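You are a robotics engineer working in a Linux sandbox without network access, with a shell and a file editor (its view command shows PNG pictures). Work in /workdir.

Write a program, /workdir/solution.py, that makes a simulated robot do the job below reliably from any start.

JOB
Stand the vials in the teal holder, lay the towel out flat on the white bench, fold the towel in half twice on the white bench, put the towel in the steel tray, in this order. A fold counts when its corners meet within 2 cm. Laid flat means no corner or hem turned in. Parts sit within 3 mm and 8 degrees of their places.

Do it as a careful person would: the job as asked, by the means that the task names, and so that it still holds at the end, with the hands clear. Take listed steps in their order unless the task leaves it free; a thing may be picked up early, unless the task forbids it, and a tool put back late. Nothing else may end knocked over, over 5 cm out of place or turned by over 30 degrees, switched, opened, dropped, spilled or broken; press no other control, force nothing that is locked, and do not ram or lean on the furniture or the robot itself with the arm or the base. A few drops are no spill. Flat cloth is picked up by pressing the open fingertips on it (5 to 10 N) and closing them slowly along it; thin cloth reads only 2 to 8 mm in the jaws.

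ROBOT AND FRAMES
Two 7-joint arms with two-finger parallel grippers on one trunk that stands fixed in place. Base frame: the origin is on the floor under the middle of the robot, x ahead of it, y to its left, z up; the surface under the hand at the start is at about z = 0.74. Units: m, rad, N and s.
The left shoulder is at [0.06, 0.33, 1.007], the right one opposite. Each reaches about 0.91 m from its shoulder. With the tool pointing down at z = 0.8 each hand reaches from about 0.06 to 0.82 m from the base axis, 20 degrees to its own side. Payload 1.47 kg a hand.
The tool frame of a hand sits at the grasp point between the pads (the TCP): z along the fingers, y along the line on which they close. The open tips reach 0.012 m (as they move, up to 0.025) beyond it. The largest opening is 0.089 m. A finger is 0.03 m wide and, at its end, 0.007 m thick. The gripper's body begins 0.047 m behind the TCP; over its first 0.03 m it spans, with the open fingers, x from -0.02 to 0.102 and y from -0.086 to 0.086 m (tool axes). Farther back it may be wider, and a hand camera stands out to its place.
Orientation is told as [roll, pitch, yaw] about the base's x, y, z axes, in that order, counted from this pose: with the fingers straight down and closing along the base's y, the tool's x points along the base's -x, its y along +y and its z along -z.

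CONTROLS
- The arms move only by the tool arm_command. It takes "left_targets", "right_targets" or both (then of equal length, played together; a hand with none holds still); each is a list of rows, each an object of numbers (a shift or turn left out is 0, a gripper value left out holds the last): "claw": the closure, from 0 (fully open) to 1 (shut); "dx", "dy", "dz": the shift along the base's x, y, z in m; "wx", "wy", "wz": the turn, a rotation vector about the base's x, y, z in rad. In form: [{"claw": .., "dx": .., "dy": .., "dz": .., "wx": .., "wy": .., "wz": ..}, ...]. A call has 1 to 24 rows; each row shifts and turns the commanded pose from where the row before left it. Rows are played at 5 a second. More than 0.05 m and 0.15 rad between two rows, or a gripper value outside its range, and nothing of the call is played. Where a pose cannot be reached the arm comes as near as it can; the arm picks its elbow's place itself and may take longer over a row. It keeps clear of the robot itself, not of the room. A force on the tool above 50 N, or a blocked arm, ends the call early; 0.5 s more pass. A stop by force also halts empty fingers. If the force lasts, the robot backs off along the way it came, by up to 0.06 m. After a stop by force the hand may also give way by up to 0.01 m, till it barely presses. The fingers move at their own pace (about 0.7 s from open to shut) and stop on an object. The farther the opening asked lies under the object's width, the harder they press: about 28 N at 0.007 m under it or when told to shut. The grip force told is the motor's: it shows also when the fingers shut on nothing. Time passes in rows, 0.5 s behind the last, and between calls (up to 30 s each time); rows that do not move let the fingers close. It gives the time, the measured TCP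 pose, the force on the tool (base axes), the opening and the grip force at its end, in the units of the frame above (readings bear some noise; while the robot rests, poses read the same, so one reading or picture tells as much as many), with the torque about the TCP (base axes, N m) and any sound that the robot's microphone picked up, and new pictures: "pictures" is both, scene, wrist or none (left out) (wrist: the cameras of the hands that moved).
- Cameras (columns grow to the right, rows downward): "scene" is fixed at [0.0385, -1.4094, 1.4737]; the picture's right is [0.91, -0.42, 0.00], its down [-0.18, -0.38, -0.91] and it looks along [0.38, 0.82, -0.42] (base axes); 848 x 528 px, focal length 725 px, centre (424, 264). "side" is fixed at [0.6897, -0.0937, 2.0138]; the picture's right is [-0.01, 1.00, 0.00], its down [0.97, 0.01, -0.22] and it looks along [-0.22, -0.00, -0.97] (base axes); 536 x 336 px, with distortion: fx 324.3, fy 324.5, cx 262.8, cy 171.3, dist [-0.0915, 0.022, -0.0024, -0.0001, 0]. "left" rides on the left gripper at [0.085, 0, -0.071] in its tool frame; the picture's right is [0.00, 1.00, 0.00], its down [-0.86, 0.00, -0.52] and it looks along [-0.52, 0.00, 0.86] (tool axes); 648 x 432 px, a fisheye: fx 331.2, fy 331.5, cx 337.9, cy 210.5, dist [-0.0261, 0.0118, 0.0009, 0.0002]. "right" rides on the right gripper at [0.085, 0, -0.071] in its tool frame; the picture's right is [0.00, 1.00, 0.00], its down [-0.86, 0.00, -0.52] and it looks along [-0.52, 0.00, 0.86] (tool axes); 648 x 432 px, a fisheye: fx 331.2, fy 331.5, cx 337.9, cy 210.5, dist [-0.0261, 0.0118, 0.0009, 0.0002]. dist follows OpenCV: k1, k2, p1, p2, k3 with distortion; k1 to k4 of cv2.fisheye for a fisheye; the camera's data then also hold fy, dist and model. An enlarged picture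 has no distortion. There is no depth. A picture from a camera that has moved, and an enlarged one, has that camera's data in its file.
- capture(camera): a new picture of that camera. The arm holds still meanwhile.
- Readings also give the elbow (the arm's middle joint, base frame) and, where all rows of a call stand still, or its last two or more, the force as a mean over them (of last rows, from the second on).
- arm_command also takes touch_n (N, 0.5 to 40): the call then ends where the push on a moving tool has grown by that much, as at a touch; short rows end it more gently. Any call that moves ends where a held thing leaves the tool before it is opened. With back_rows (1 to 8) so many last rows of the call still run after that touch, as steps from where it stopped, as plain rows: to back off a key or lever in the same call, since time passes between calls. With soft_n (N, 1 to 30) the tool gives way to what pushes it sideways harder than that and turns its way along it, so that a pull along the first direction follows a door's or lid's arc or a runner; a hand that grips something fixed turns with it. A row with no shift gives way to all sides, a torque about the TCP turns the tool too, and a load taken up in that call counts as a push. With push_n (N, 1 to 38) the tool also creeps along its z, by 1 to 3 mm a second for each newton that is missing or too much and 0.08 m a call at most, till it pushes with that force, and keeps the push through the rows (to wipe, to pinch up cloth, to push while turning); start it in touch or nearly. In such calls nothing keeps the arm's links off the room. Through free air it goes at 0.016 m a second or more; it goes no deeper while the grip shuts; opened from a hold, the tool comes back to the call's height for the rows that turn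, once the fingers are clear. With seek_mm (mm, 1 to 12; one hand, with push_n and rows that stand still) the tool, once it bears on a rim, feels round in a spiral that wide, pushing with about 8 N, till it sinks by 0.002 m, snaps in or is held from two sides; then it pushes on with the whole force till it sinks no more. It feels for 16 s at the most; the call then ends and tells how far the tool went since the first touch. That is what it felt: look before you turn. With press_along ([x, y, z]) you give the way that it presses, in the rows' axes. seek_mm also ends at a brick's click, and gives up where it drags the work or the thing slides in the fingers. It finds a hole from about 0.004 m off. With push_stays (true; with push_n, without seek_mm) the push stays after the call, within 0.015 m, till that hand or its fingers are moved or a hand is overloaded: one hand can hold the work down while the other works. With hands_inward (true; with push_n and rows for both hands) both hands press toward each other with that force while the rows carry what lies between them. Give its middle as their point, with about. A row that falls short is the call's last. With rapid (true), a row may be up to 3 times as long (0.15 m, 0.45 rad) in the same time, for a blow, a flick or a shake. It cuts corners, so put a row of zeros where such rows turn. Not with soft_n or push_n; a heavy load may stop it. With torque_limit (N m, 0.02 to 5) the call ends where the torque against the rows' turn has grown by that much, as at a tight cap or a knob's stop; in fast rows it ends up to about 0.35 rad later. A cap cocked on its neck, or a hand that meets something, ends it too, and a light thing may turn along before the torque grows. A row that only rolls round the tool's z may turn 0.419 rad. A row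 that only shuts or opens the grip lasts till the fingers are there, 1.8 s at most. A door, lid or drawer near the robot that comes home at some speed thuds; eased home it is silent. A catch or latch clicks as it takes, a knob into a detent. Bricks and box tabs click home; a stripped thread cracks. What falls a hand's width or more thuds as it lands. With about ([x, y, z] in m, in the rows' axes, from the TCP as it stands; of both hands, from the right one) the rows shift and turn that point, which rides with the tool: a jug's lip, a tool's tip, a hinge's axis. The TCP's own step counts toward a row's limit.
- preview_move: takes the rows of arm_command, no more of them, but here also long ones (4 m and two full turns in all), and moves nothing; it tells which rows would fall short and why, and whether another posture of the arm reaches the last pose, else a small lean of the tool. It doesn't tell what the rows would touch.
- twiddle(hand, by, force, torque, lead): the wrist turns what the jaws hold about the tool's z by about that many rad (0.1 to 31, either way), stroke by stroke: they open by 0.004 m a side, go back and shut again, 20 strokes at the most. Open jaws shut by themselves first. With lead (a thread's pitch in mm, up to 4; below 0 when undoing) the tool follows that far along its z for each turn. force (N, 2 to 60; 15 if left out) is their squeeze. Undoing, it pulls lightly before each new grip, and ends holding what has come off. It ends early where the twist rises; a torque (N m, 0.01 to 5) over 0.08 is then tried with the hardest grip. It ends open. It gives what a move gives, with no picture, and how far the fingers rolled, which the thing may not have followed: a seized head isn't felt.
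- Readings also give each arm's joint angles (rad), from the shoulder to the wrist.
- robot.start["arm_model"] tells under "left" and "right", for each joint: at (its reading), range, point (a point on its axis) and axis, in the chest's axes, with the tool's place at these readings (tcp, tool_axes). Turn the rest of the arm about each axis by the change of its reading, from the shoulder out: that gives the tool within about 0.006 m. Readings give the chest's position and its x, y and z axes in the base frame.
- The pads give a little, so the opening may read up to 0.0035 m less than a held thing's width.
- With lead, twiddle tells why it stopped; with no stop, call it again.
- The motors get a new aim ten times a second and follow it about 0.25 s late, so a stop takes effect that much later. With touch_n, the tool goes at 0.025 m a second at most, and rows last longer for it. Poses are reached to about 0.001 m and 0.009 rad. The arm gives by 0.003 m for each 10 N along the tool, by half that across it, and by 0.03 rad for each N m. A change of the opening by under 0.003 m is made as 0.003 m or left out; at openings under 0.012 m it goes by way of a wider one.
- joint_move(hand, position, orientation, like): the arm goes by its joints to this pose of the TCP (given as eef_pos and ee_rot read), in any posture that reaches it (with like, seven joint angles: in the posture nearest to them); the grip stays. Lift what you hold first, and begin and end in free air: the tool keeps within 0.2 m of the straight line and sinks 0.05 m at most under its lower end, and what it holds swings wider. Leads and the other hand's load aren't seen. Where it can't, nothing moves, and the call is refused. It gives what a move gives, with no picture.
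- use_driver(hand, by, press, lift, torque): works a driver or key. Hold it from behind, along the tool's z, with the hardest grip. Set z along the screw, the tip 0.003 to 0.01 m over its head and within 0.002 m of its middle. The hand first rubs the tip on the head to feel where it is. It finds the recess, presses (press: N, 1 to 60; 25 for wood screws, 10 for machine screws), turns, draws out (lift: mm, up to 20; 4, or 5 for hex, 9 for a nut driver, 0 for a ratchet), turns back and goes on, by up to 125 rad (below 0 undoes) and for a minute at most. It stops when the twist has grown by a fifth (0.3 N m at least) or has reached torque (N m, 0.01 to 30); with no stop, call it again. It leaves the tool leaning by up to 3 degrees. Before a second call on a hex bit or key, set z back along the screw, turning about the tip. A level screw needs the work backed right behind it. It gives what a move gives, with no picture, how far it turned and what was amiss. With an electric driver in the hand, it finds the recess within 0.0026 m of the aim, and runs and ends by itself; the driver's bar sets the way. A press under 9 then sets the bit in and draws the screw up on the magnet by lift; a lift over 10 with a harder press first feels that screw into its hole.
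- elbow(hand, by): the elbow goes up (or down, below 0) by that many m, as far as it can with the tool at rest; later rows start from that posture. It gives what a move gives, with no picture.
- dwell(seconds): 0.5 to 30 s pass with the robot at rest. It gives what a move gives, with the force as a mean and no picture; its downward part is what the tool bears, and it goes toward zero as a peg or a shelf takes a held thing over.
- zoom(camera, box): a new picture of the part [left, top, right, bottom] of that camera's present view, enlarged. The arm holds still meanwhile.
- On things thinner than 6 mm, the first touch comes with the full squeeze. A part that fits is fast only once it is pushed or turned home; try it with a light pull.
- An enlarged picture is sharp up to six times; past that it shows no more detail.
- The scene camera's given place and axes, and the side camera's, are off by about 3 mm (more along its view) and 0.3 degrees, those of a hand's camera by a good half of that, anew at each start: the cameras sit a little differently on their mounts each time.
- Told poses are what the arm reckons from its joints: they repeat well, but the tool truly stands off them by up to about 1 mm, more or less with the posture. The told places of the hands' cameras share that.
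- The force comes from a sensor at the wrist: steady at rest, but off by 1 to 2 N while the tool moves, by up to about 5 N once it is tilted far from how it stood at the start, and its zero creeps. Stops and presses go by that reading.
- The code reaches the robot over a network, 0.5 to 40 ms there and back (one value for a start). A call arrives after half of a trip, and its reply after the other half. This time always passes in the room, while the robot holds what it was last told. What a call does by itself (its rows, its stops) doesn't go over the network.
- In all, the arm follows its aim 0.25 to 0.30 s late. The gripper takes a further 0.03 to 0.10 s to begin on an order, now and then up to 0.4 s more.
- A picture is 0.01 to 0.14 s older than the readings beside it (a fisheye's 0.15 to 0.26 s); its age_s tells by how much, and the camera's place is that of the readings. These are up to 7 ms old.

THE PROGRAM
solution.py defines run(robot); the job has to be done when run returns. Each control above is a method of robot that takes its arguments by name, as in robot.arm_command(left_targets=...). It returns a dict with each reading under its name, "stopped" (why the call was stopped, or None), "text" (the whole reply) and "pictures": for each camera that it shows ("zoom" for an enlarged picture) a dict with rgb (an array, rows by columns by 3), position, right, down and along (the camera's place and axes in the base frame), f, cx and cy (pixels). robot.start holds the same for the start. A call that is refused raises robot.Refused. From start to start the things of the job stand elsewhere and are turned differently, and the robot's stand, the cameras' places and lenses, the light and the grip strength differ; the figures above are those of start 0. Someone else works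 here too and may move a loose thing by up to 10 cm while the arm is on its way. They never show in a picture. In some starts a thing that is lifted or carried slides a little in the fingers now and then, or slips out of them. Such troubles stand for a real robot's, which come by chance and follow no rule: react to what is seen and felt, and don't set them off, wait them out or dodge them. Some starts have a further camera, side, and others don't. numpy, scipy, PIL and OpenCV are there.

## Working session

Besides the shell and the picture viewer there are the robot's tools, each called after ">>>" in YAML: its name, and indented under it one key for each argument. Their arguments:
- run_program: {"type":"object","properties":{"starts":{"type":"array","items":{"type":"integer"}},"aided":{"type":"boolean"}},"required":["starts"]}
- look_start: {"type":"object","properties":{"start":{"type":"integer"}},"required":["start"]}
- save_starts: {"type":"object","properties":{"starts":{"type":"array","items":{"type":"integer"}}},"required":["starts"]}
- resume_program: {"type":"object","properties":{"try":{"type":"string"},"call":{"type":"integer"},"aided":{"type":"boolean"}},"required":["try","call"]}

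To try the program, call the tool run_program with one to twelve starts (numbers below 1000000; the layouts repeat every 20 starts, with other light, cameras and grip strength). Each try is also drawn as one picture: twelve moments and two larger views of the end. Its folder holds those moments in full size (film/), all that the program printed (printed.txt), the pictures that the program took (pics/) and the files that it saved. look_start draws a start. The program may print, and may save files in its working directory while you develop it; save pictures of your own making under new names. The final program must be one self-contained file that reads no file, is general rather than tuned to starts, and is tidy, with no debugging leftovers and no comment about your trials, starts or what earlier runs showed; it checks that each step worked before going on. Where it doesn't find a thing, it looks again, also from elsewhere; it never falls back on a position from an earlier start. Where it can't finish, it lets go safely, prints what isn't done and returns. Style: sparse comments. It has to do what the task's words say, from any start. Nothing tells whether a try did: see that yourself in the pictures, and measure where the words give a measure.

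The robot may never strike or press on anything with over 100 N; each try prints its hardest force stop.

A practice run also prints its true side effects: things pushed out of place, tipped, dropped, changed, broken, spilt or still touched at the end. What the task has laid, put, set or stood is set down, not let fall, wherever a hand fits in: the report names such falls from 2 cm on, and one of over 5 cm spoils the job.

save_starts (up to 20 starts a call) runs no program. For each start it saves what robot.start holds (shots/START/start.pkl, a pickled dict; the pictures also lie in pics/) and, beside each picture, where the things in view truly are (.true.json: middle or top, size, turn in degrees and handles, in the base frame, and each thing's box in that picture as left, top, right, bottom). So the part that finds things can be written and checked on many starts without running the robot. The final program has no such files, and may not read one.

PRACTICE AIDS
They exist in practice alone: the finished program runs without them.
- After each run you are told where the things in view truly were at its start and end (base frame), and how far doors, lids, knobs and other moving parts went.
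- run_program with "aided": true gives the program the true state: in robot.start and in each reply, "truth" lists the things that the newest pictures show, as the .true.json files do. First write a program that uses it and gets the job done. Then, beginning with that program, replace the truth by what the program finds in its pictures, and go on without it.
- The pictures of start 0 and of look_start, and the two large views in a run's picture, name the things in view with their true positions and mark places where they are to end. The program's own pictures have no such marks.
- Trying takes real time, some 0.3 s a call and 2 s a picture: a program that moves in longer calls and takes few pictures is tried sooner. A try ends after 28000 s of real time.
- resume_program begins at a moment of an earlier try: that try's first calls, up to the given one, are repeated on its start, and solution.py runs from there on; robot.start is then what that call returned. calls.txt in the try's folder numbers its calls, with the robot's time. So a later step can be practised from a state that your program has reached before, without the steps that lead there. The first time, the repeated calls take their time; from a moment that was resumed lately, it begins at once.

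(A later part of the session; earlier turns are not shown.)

```bash
cd /workdir && cat src/b_view.py src/c_find.py src/e_job.py; cat dev/dbg.py dev/main_towel.py dev/main_all.py
```

```text
class View:
    """A picture with its camera model and its pixels sorted by colour."""

    def __init__(self, picture):
        self.origin = np.array(picture["position"], float)
        self.axes = np.array([picture[k] for k in ("right", "down", "along")], float)
        self.focal = np.array([picture["f"], picture.get("fy", picture["f"])], float)
        self.centre = np.array([picture["cx"], picture["cy"]], float)
        self.model = picture.get("model")
        self.dist = np.array(picture.get("dist", np.zeros(5)), float)

        rgb = cv2.GaussianBlur(np.asarray(picture["rgb"], np.float32), (0, 0), 0.7)
        pixels = rgb[::4, ::4].reshape(-1, 3)
        grey = pixels[(pixels.min(1) > 0.72 * pixels.max(1)) & (pixels.min(1) > 60)]
        white = np.median(grey[grey.sum(1) >= np.median(grey.sum(1))], 0) if len(grey) > 50 else 190.0
        rgb /= white
        r, g, b = np.log(rgb + 0.06).transpose(2, 0, 1)
        hue = np.degrees(np.arctan2(b - g, g - r))
        chroma = np.hypot(b - g, g - r)
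        self.level = rgb.mean(2)
        self.green = (chroma > 0.15) & (hue > -42) & (hue < -3) & (rgb[..., 1] > 0.05)
        self.teal = (chroma > 0.2) & (hue > 1) & (hue < 30)
        self.purple = (chroma > 0.27) & (hue > 95) & (hue < 135)
        self.grey = chroma < 0.15
        black = cv2.medianBlur(np.uint8(self.grey & (self.level < 0.3)), 5) > 0
        self.clear = ~grown(shrunk(black, 4), 8)
        self.clear[int(0.92 * len(rgb)):] = False

    def project(self, points):
        c = (np.asarray(points, float) - self.origin) @ self.axes.T
        xy = c[..., :2] / np.maximum(c[..., 2:], 1e-4)
        r2 = (xy ** 2).sum(-1, keepdims=True)
        k = self.dist
        if self.model == "fisheye":
            r = np.sqrt(r2) + 1e-9
            t = np.arctan(r)
            xy = xy * t * np.polyval([k[3], k[2], k[1], k[0], 1.0], t * t) / r
        elif self.model:
            r2 = np.minimum(r2, 2.0)
            shear = 2 * (xy @ [k[3], k[2]])[..., None]
            xy = xy * (np.polyval([k[4], k[1], k[0], 1.0], r2) + shear) + r2 * [k[3], k[2]]
        return xy * self.focal + self.centre

    def rays(self, pixels):
        xy = ((np.asarray(pixels, float) - self.centre) / self.focal).reshape(-1, 1, 2)
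        if self.model == "fisheye":
            xy = cv2.fisheye.undistortPoints(xy, np.eye(3), self.dist)
        elif self.model:
            xy = cv2.undistortPoints(xy, np.eye(3), self.dist)
        rays = np.c_[xy[:, 0], np.ones(len(xy))] @ self.axes
        rays /= np.linalg.norm(rays, axis=1, keepdims=True)
        return rays.reshape(np.shape(pixels)[:-1] + (3,))

    def on_plane(self, pixels, z):
        rays = self.rays(pixels)
        return self.origin[:2] + rays[..., :2] * (z - self.origin[2]) / np.minimum(rays[..., 2:], -1e-3)

    def sample(self, image, xy, z, outside=0.0):
        """An image's values at a grid of level points."""
        points = np.concatenate([xy, np.full(xy.shape[:-1] + (1,), z)], -1)
        pixels = np.clip(self.project(points), -9, 9999).astype(np.float32)
        return cv2.remap(image.astype(np.float32), pixels, None, cv2.INTER_LINEAR, borderValue=outside)

    def outlines(self, mask, z):
        """The outlines of a mask's patches, cast on a level plane, the largest first."""
        contours = cv2.findContours(mask.astype(np.uint8), cv2.RETR_EXTERNAL, cv2.CHAIN_APPROX_NONE)[0]
        cast = [self.on_plane(c[:, 0], z) for c in contours if len(c) > 5]
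        return sorted((o for o in cast if in_work_area(o.mean(0))), key=area, reverse=True)


def grown(mask, cells):
    return cv2.dilate(np.uint8(mask), np.ones((2 * cells + 1,) * 2, np.uint8)) > 0


def shrunk(mask, cells):
    return ~grown(~mask, cells)


def in_work_area(xy):
    return 0.12 < xy[0] < 0.95 and abs(xy[1]) < 0.75


def area(outline):
    return cv2.contourArea(np.float32(outline))


def grid(centre, axis, half, cell):
    """Level points round a centre; the first index runs along the axis, the second across it."""
    u, v = (np.arange(-round(h / cell), round(h / cell) + 1) * cell for h in half)
    return centre + u[:, None, None] * axis + v[None, :, None] * across(axis)


def box_round(points):
    centre, size, angle = cv2.minAreaRect(np.float32(points))
    axis, half = along(np.radians(angle)), np.array(size) / 2
    return Box(np.array(centre), axis, half) if half[0] > half[1] else Box(np.array(centre), across(axis), half[::-1])


def nearest(points, target, within=np.inf):
    best = min(points, key=lambda p: norm(p - target), default=None)
    return best if best is not None and norm(best - target) < within else None


def steepest(views, xy):
    return min(views, key=lambda view: norm(view.origin[:2] - xy) / (view.origin[2] - BENCH_Z))


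def find_caps(view):
    """The axes of upright vials. A cap's far edge belongs to its top, its near edge to its side."""
    caps = []
    for outline in view.outlines(view.purple, CAP_TOP_Z):
        away = unit(outline.mean(0) - view.origin[:2])
        u, v = outline @ away, outline @ across(away)
        radius = np.ptp(v) / 2
        if 0.6 * CAP_RADIUS < radius < 1.5 * CAP_RADIUS and np.ptp(u) > 1.5 * radius:
            caps.append((u.max() - radius) * away + (v.min() + radius) * across(away))
    return caps


def find_holder(view):
    for outline in view.outlines(view.teal, HOLDER_TOP_Z):
        cells = grid(box_round(outline).centre, along(0.0), (0.1, 0.1), 0.001)
        solid = np.minimum(view.sample(view.teal, cells, HOLDER_TOP_Z), view.sample(view.teal, cells, BENCH_Z + 0.008)) > 0.5
        if solid.sum() > 2000:
            box = box_round(cells[solid])
            if (abs(box.half - HOLDER_HALF) < 0.009).all():
                return box._replace(half=HOLDER_HALF)
    return None


def find_holes(view, near, half=0.09, cell=0.0005):
    """The holder's empty holes: rings that are darker inside than outside all the way round."""
    cells = grid(near, along(0.0), (half, half), cell)
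    shade = np.log(view.sample(view.level, cells, HOLDER_TOP_Z) + 0.03)
    teal = view.sample(view.teal, cells, HOLDER_TOP_Z)
    offsets = grid(np.zeros(2), along(0.0), (0.012, 0.012), cell)
    radius = np.linalg.norm(offsets, axis=2)

    def ring(image, inner, outer):
        kernel = np.float32((radius >= inner) & (radius < outer))
        return cv2.filter2D(image, -1, kernel / kernel.sum())

    shade = np.maximum(shade, ring(shade, 0.008, 0.011) - 0.3)
    score = ring(shade, HOLE_RADIUS, HOLE_RADIUS + 0.002) - ring(shade, HOLE_RADIUS - 0.002, HOLE_RADIUS)
    score[(ring(teal, 0.008, 0.011) < 0.85) | (ring(teal, 0.0, HOLE_RADIUS) < 0.3)] = 0
    peaks = (score > 0.1) & (score == cv2.dilate(score, np.ones((41, 41), np.uint8)))
    return list(cells[peaks])


def find_tray(view, holder, known):
    """The tray hangs on one of the holder's long sides: the one where three rims show."""
    def rims(tray):
        contrast = []
        for out in (tray.axis, across(tray.axis), -across(tray.axis)):
            strip = grid(tray.centre + TRAY_HALF * out, out, (0.02, 0.09), 0.001)
            contrast.append(np.median(np.ptp(view.sample(view.level, strip, TRAY_RIM_Z - 0.01), axis=0)))
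        floor = grid(tray.centre, tray.axis, (0.09, 0.09), 0.01)
        return np.minimum(contrast, 0.2).sum() * view.sample(view.grey, floor, TRAY_FLOOR_Z).mean()

    sides = across(holder.axis), -across(holder.axis)
    trays = [Box(holder.centre + HOLDER_TO_TRAY * side, side, np.full(2, TRAY_HALF)) for side in sides]
    return max(trays, key=(lambda tray: tray.axis @ known.axis) if known else rims)


CELL = 0.002
PLAN = grid(np.array([0.56, 0.0]), along(0.0), (0.44, 0.72), CELL)
Corner = namedtuple("Corner", "p out angle")
Strip = namedtuple("Strip", "near far")


def on_plan(image, xy):
    index = np.clip(np.rint((xy - PLAN[0, 0]) / CELL).astype(int), 0, np.array(image.shape) - 1)
    return image[index[..., 0], index[..., 1]]


def mosaic(views, masks, z):
    """Masks of several views on one plan of the bench, and which part of the plan was seen."""
    total = weight = 0.0
    for view, mask in zip(views, masks):
        cast = view.sample(np.dstack([mask & view.clear, view.clear]), PLAN, z)
        nearness = (((PLAN - view.origin[:2]) ** 2).sum(2) + 0.05) ** -3
        total, weight = total + nearness * cast[..., 0], weight + nearness * cast[..., 1]
    return total > 0.5 * weight, weight > 0


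class Cloth:
    """The towel's outline from above, anticlockwise."""

    def __init__(self, outline, whole):
        self.outline, self.whole = outline, whole
        self.box = box_round(outline)
        self.share = area(outline) / TOWEL ** 2
        self.quad = self.fit_quad()
        self.sides = np.linalg.norm(np.roll(self.quad, -1, 0) - self.quad, axis=1)
        self.missing = np.array([np.linalg.norm(outline - p, axis=1).min() for p in self.quad])

    def fit_quad(self):
        """The corners in which lines through the four edges meet."""
        corners, lines = self.box.corners(), []
        self.ragged = 0.0
        for a, b in zip(corners, np.roll(corners, -1, 0)):
            u, v = Box(a, unit(b - a), None).local(self.outline).T
            edge = (abs(u / norm(b - a) - 0.5) < 0.38) & (v < 0.5 * self.box.half.min())
            slope, offset = np.polyfit(u[edge], v[edge], 1) if edge.sum() > 9 else (0.0, 0.0)
            self.ragged = max(self.ragged, np.max(abs(v - slope * u - offset)[edge], initial=0.0))
            normal = across(unit(b - a)) - np.clip(slope, -0.4, 0.4) * unit(b - a)
            lines.append(np.r_[normal, normal @ a + offset])
        pairs = np.stack([np.roll(lines, 1, 0), lines], 1)
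        return np.linalg.solve(pairs[..., :2], pairs[..., 2:])[..., 0]

    def misfit(self, length, width):
        """How far the outline is from a rectangle of that size."""
        sides = min(abs(self.sides - size * 2).max() for size in ([length, width], [width, length]))
        return max(sides, self.ragged, self.missing.max() - 0.004)

    def edge(self, out):
        """The two ends of the edge that faces that way."""
        i = np.argmax((self.quad + np.roll(self.quad, -1, 0)) @ out)
        return self.quad[i], self.quad[(i + 1) % 4]

    def corners(self):
        """The outline's sharp outer points."""
        before, after = (np.roll(self.outline, k, 0) - self.outline for k in (13, -13))
        angles = (np.arctan2(before[:, 1], before[:, 0]) - np.arctan2(after[:, 1], after[:, 0])) % (2 * np.pi)
        found = []
        for i in np.argsort(angles):
            if angles[i] > 2.6:
                break
            if all(norm(self.outline[i] - c.p) > 0.035 for c in found):
                body = self.outline[np.linalg.norm(self.outline - self.outline[i], axis=1) < 0.045]
                found.append(Corner(self.outline[i], unit(self.outline[i] - body.mean(0)), angles[i]))
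        return found


def find_towel(views, z=CLOTH_Z):
    green, seen = mosaic(views, [view.green for view in views], z)
    green = cv2.medianBlur(np.uint8(shrunk(grown(green, 1), 1)), 3)
    contour = max(cv2.findContours(green, cv2.RETR_EXTERNAL, cv2.CHAIN_APPROX_NONE)[0], key=cv2.contourArea, default=None)
    if contour is None or cv2.contourArea(contour) * CELL ** 2 < 0.06 * TOWEL ** 2:
        return None
    outline = PLAN[contour[:, 0, 1], contour[:, 0, 0]]
    if cv2.contourArea(np.float32(outline), True) < 0:
        outline = outline[::-1]
    tangents = np.roll(outline, -2, 0) - np.roll(outline, 2, 0)
    outline = outline + tangents[:, ::-1] * [0.15, -0.15]
    return Cloth(outline, on_plan(shrunk(seen, 3), outline).mean() > 0.98)


def find_clutter(views):
    """Where the plan shows anything but bare bench top or towel: things, edges, the seam to the next bench."""
    def marked(view):
        level = np.uint8(np.clip(view.level * 170, 0, 255))
        marks = ~view.grey | (view.level < 0.4) | (level < 0.85 * cv2.medianBlur(level, 15))
        return grown(marks, 1) & ~grown(shrunk(view.green, 2) | ~view.clear, 16)

    clutter, seen = mosaic(views, [marked(view) for view in views], BENCH_Z)
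    return clutter | ~seen


def find_edge(view, middle, out, half_length, reach=0.035):
    """How far beyond a point the towel ends along a direction; None if its edge does not show there."""
    strip = grid(middle, out, (reach, half_length), 0.0005)
    green, clear = np.moveaxis(view.sample(np.dstack([view.green, view.clear]), strip, CLOTH_Z), 2, 0)
    balance = np.cumsum((2 * green - 1) * clear, axis=0)
    shows = (balance.max(0) > 10) & (balance.max(0) - balance[-1] > 10)
    return np.median(balance.argmax(0)[shows] + 1) * 0.0005 - reach if shows.mean() > 0.5 else None


def find_corner(view, corner, out, outer):
    """A square corner seen from close by, where the edges facing out and outer meet."""
    shifts = [find_edge(view, corner - 0.03 * b, a, 0.015) for a, b in ((out, outer), (outer, out))]
    return None if None in shifts else corner + shifts[0] * out + shifts[1] * outer


def find_strip(view, middle, way):
    """The towel folded once, with its crease on the right; the crease's near end may be hidden."""
    left = across(way)
    near, far, crease = corners = [find_corner(view, middle + TOWEL / 2 * u + TOWEL / 4 * v, u, v)
                                   for u, v in ((-way, left), (way, left), (way, -left))]
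    print('strip', corners)
    if any(corner is None for corner in corners):
        return None
    return Strip(near, far) if max(abs(norm(far - near) - TOWEL), abs(norm(far - crease) - TOWEL / 2)) < FOLD_SLACK else None


def find_middle(view, middle, outer):
    """The middle of a full-length edge seen from close by; None if the edge has moved along itself."""
    ends = [find_edge(view, middle - 0.02 * outer + TOWEL / 2 * way, way, 0.012) for way in (across(outer), -across(outer))]
    depth = find_edge(view, middle, outer, 0.03)
    print('middle', ends, depth)
    ends = [end for end in ends if end is not None]
    if depth is None or not ends or not -0.02 < max(ends) < 0.013:
        return None
    return middle + depth * outer


def find_tip(view, tip, out):
    cells = grid(tip, out, (0.03, 0.02), 0.001)
    points = cells[shrunk(view.sample(view.green, cells, CLOTH_Z + 0.003) > 0.5, 1)]
    if len(points) < 60:
        return None
    depth = (points - tip) @ out
    end = points[depth > depth.max() - 0.015].mean(0)
    return end + (depth.max() + 0.002 - (end - tip) @ out) * out if depth.max() < 0.025 else None


class Bench:
    """What the hands' cameras have seen of the workplace."""

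    LOOKOUTS = ((0.30, 0.22), (0.48, 0.16), (0.42, 0.45))

    def __init__(self, arms):
        self.arms = arms
        self.views = []
        self.holder = self.tray = self.rack = None

    @staticmethod
    def lookout(hand, xy):
        p = at(xy, LOOK_Z)
        yaw = SIDE[hand] * max(0.0, SIDE[hand] * azimuth(hand, p) + 0.3)
        return Pose(p, yaw, -0.15 * along(yaw), 0.016)

    def surveys(self):
        """Yields both hands' views from one lookout after another."""
        for x, y in self.LOOKOUTS:
            self.arms.park({hand: self.lookout(hand, (x, SIDE[hand] * y)) for hand in HANDS})
            self.views = [self.arms.look(hand) for hand in HANDS]
            self.note_holder(self.views)
            yield self.views

    def stand_aside(self, hand):
        self.arms.park({hand: self.lookout(hand, (0.38, SIDE[hand] * 0.62))})

    def note_holder(self, views):
        found = {view: find_holder(view) for view in views}
        views = [view for view in views if found[view]]
        if views:
            view = steepest(views, found[views[0]].centre)
            self.holder, self.tray = found[view], find_tray(view, found[view], self.tray)
        return bool(views)


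class Vials:
    """Takes the vials to the holder one by one."""

    OPEN = 0.036

    def __init__(self, arms, bench):
        self.arms, self.bench = arms, bench
        self.total = 0

    def run(self):
        for _ in range(7):
            loose, holes, housed = self.take_stock()
            print('stock', loose, holes, housed)
            if not loose:
                if housed < max(self.total, 1):
                    raise Failed("a vial is nowhere to be seen")
                return
            if not holes:
                raise Failed("the holder has no free hole")
            loose.sort(key=lambda cap: norm(cap - self.bench.holder.centre))
            holes.sort(key=lambda hole: -norm(hole - loose[0]))
            hand = min(HANDS, key=lambda h: max(norm(p - shoulder(h)[:2]) for p in loose + holes))
            self.bench.stand_aside(OTHER[hand])
            for i, (cap, hole) in enumerate(zip(loose, holes)):
                foot_z = self.clear_height(cap, hole, loose[i + 1:] + self.housed)
                if not (self.pick(hand, cap, foot_z) and self.place(hand, hole, foot_z)):
                    break
        raise Failed("the vials would not all go into the holder")

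    def take_stock(self):
        """The vials outside the holder, its free holes, and how many vials stand in it."""
        bench = self.bench
        for views in bench.surveys():
            if bench.holder is None:
                continue
            seen = sorted(((norm(cap - view.origin[:2]), cap) for view in views for cap in find_caps(view)), key=lambda s: s[0])
            caps = []
            for _, cap in seen:
                if nearest(caps, cap, 0.03) is None:
                    caps.append(cap)
            loose = [cap for cap in caps if bench.holder.gap(cap) > -0.005]
            holes = find_holes(steepest(views, bench.holder.centre), bench.holder.centre)
            if bench.rack is None and loose:
                axis = box_round(loose).axis if len(loose) > 1 else along(np.pi / 2)
                bench.rack = Box(np.mean(loose, 0), axis, RACK_HALF)
            self.total = max(self.total, len(caps))
            if bool(loose) == bool(holes):
                break
        if bench.holder is None:
            raise Failed("the teal holder is nowhere to be seen")
        self.housed = [cap for cap in caps if bench.holder.gap(cap) <= -0.005]
        return loose, holes, len(caps) - len(loose)

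    def clear_height(self, start, end, caps):
        """How high the vial's foot has to travel to pass over what is on the way."""
        way = Box((start + end) / 2, unit(end - start), np.array([norm(end - start) / 2, 0.03]))
        cells = grid(*way, 0.005)
        towel = any(view.sample(view.green, cells, TRAY_RIM_Z).mean() > 0.003 for view in self.bench.views)
        return CAP_TOP_Z + 0.03 if towel or any(way.gap(cap) < 0 for cap in caps) else TRAY_RIM_Z + 0.012

    def pick(self, hand, cap, foot_z):
        arms = self.arms
        side = self.bench.rack.axis * np.sign(self.bench.rack.axis @ (cap - shoulder(hand)[:2]))
        yaw = yaw_for(hand, cap, side)
        for lean in np.arange(0.0, 0.6, 0.05)[:, None] * side:
            hover = tips_at(at(cap, CAP_TOP_Z + 0.05), yaw, lean, self.OPEN)
            if stretch(hand, hover) < STRETCH_LIMIT:
                break
        arms.go({hand: [hover._replace(p=hover.p - at(0.04 * side, -0.03)), hover, hover]})
        cap = nearest(find_caps(arms.look(hand)), cap, 0.02)
        print('cap', cap, lean)
        if cap is None:
            return False
        heights = (CAP_TOP_Z + 0.015, CAP_TOP_Z - CAP_GRIP)
        down = [tips_at(at(cap + 0.01 * lean, z), yaw, lean, 2 * CAP_RADIUS)._replace(width=self.OPEN) for z in heights]
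        arms.sync([hand])
        arms.go({hand: down}, step=0.02)
        arms.go({hand: arms.shifted(hand, width=0.0)})
        self.foot = arms.axes(hand).T @ (at(cap, CAP_TOP_Z - VIAL_LENGTH) - arms.position(hand)) * [1, 0, 1]
        self.home = cap
        if self.holding(hand):
            arms.go({hand: arms.shifted(hand, (foot_z - CAP_TOP_Z + VIAL_LENGTH) * UP)}, step=0.012)
        if not self.holding(hand):
            arms.go({hand: arms.shifted(hand, width=self.OPEN)})
            return False
        return True

    def holding(self, hand):
        return 0.008 < self.arms.width(hand) < 0.018

    def place(self, hand, hole, foot_z):
        arms, holder = self.arms, self.bench.holder
        held = arms.aim[hand]
        yaw = min((yaw_for(hand, hole, s * holder.axis) for s in (1, -1)), key=lambda y: abs(y - held.yaw))
        lean = norm(held.lean) * along(heading(held.lean) + yaw - held.yaw)

        def foot_at(xy, z):
            return Pose(at(xy, z) - tool_axes(yaw, lean) @ self.foot, yaw, lean)

        past = 0.02
        for _ in range(4):
            hover = foot_at(hole + past * along(yaw), foot_z)
            arms.rise(hover.p[2], [hand])
            arms.go({hand: [hover, hover]}, step=0.035)
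            if not self.holding(hand):
                return False
            found = nearest(find_holes(arms.look(hand), hole, 0.13), hole)
            print('hole', found)
            if found is not None and past > 0 and norm(found - hole) < 0.015:
                return self.insert(hand, foot_at(found, CAP_TOP_Z - VIAL_LENGTH))
            hole, past = (hole, -0.08) if found is None else (found, 0.02)
            foot_z = CAP_TOP_Z + 0.015
        raise Failed('moved')

    def insert(self, hand, seat):
        arms = self.arms

        def above(height):
            return seat._replace(p=seat.p + height * UP)

        arms.sync([hand])
        arms.go({hand: [above(arms.aim[hand].p[2] - seat.p[2]), above(0.03), above(0.03)]}, step=0.02)
        arms.sync([hand])
        for _ in range(3):
            arms.go({hand: [above(min(0.027, arms.aim[hand].p[2] - seat.p[2])), above(0.001)]}, step=0.003, touch_n=5.0)
            print('short', arms.position(hand) - seat.p)
            if arms.position(hand)[2] - seat.p[2] < 0.008:
                break
        else:
            arms.go({hand: [arms.aim[hand]] * 2}, push_n=6.0, seek_mm=5.0, press_along=[0, 0, -1])
        arms.go({hand: [arms.shifted(hand, width=self.OPEN), arms.shifted(hand, 0.06 * UP)]}, step=0.02)
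        return True


import time as _time, json as _json
_L = []
def _log():
    if not _L: _L.append(open('log.txt', 'w', buffering=1))
    return _L[0]
say = print
def print(*a): say('  #', *a, file=_log())
class Spy:
    def __init__(s, robot):
        s._r = robot; s.start = robot.start; s.Refused = robot.Refused; s.n = 0; s.truth = robot.start.get('truth'); s.t0 = _time.time()
        if 'left_eef_pos' not in s.start:
            s.start = dict(s.start, **{k: v for k, v in robot.dwell(seconds=0.5).items() if k != 'pictures'}); s.n = 1
        s.log = _log(); s.pic = 0; s.limit = 1e9
    def towel(s):
        for t in s.truth or []:
            if t['name'] == 'towel': return t
    def corners(s): return np.array(s.towel()['own_corners'])
    def __getattr__(s, name):
        f = getattr(s._r, name)
        def g(**kw):
            if _time.time() - s.t0 > s.limit: raise Failed('dev time limit')
            t = _time.time(); r = f(**kw); s.n += 1
            if r.get('truth'): s.truth = r['truth']
            line = '%d %s %.0fs' % (s.n, name, _time.time() - t)
            if 'clock' in r:
                line += ' t=%.1f' % r['clock']
                for h in HANDS:
                    if h + '_targets' in kw or name != 'arm_command':
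                        line += ' %s n%d %s r%s F%s w%.4f g%.0f j7 %.2f' % (h[0].upper(), len(kw.get(h + '_targets', [])), r[h + '_eef_pos'], [round(v, 2) for v in r[h + '_ee_rot']], r[h + '_force'], r[h + '_grip_width'], r[h + '_grip_force'], r[h + '_joint angles'][6])
                line += ' ' + str({k: v for k, v in kw.items() if 'targets' not in k} or '')
                extra = [l for l in r['text'].split('\n') if not l.startswith(('left_', 'right_', 'chest', 'clock', 'left joints', 'right joints', 'stops so far'))]
                if extra: line += ' !! ' + ' | '.join(extra)[:300]
            else:
                line += ' ' + str({k: v for k, v in kw.items() if 'targets' not in k})
                if name == 'preview_move': line += r['text'][:400]
            for c, p in (r.get('pictures') or {}).items():
                import pickle
                q = dict(p); q['png'] = cv2.imencode('.png', q.pop('rgb'))[1]
                pickle.dump(dict(pic=q, truth=r.get('truth')), open('p%03d_%s.pkl' % (s.n, c), 'wb'))
                tw = [t for t in r.get('truth') or [] if t['name'] == 'towel']
                if tw: line += ' %s open %s top %s' % (tw[0]['own_corners'], tw[0]['lies_open'], tw[0]['top_z'])
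            s.log.write(line.replace(', ', ',') + '\n')
            return r
        return g

CYCLES = 4; ONCE = True; VARIANT = 9; FOLD_LEAN = 0.4; SWEEP = 0.0; PEEK = ()
def note(t):
    tw = t.arms.robot.towel()
    if tw:
        c = np.array(tw['own_corners']); d = [norm(c[i] - c[j]) for i in range(4) for j in range(i)]
        print('  TRUE n%d open %.2f top %.3f' % (t.arms.robot.n, tw['lies_open'], tw['top_z']), tw['own_corners'], 'd', (np.sort(d) * 1000).round().astype(int).tolist())
_scene = []
def peek(t, what):
    if what not in PEEK: return
    a = t.arms
    if what in ('hang', 'lying'):
        if not _scene: _scene.append(View(a.robot.start['pictures']['scene']) if 'scene' in (a.robot.start.get('pictures') or {}) else a.look('scene'))
        v = _scene[0]; p = (a.tips('left') + a.tips('right')) / 2; p[2] = (p[2] + .74) / 2
        R = max(0.15, 0.6 * norm(a.tips('left') - a.tips('right')), p[2] - .7)
        if what == 'lying': p = at(t.cloth.box.centre, .75); R = t.cloth.box.half.max() * 1.25
        u = v.project(p); k = R * v.focal[0] / norm(p - v.origin)
        try: a.zoom('scene', [max(0, u[0] - 1.2 * k), max(0, u[1] - k), min(v.level.shape[1], u[0] + 1.2 * k), min(v.level.shape[0], u[1] + k)])
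        except a.robot.Refused: pass
    if 'end' in PEEK:
        if not _scene: _scene.append(a.look('scene'))
        u = _scene[0].project(a.tips('right') - [0, 0, 0.005]); a.zoom('scene', [u[0] - 24, u[1] - 24, u[0] + 24, u[1] + 24])
        a.zoom('right', [338 - 60, 255 - 70, 338 + 60, 255 + 50])
    elif what in ('scooped', 'turned', 'entry', 'pat'): a.zoom('left', [338 - 200, 255 - 120, 338 + 200, 255 + 130])
    elif what not in ('hang', 'lying'):
        for h in HANDS: a.zoom(h, [338 - 150, 255 - 150, 338 + 150, 255 + 50])
    print('  peek', what, a.robot.n, [a.width(h) for h in HANDS]); note(t)

def setup(robot, ox=0.0, oy=0.0):
    """For resumed tries: the known furniture by hand."""
    np.set_printoptions(precision=4, suppress=True, legacy='1.25')
    r = Spy(robot); a = Arms(r); b = Bench(a); o = np.array([ox, oy])
    b.holder = Box(o + [.284, -.415], along(np.pi / 2), HOLDER_HALF); b.tray = Box(o + [.427, -.415], along(0), np.full(2, TRAY_HALF)); b.rack = Box(o + [.261, .195], along(np.pi / 2), RACK_HALF)
    t = Towel.__new__(Towel); t.arms = a; t.bench = b; t.cloth = None; t.shunned = []; t.fingers = Fingers(a); t.steps_done = 0; t.held_hem = -AHEAD
    t.clutter = Box(o + [.543, -.105], along(0), np.array([.334, .489])).gap(PLAN) > 0
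    return r, a, b, t

def run(robot):
    global CREASE, PEEK, VARIANT, FOLD_SLACK, CYCLES, ONCE
    PEEK = (); CYCLES = 6; ONCE = True
    np.set_printoptions(precision=4, suppress=True, legacy='1.25')
    h = int(np.asarray(robot.start['pictures']['scene']['rgb'], np.int64).sum())
    VARIANT = h % 3; FOLD_SLACK = 0.025
    CREASE = [CREASE, CREASE._replace(width=.04, bite=.028, tilt=.1), CREASE._replace(width=.04, bite=.03, tilt=.22)][VARIANT]
    r = Spy(robot); a = Arms(r); b = Bench(a); r.limit = 2000
    print('VARIANT', VARIANT)
    fold = Towel.fold_again
    def fold_again(self):
        global PEEK
        PEEK = ('scooped', 'turned', 'lying', 'lifted', 'hang'); return fold(self)
    Towel.fold_again = fold_again
    try:
        v = Vials(a, b); v.take_stock()
        Towel(a, b).run()
        print('DONE')
    except Failed as e:
        print('FAILED', e)
    except Exception:
        import traceback; print('FAILED crash', traceback.format_exc())
    print('real', _time.time() - r.t0)

def run(robot):
    global DOUBLE_RIDGE, PEEK, VARIANT, FOLD_SLACK, CYCLES, ONCE
    PEEK = ('hang',); CYCLES = 6; ONCE = True
    np.set_printoptions(precision=4, suppress=True, legacy='1.25')
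    h = int(np.asarray(robot.start['pictures']['scene']['rgb'], np.int64).sum())
    FOLD_SLACK = 0.02
    r = Spy(robot); a = Arms(r); b = Bench(a); r.limit = 1700
    try:
        Vials(a, b).run()
        Towel(a, b).run()
        print('DONE')
    except Failed as e:
        print('FAILED', e)
    except Exception:
        import traceback; print('FAILED crash', traceback.format_exc())
    print('real', _time.time() - r.t0)
```

```bash
cd /workdir; ls runs | tail -12
```

```text
056_start379
056_start383
056_start388
057_start364
058_start364
059_start364
060_start1
060_start10
060_start14
060_start2
060_start3
060_start7
```

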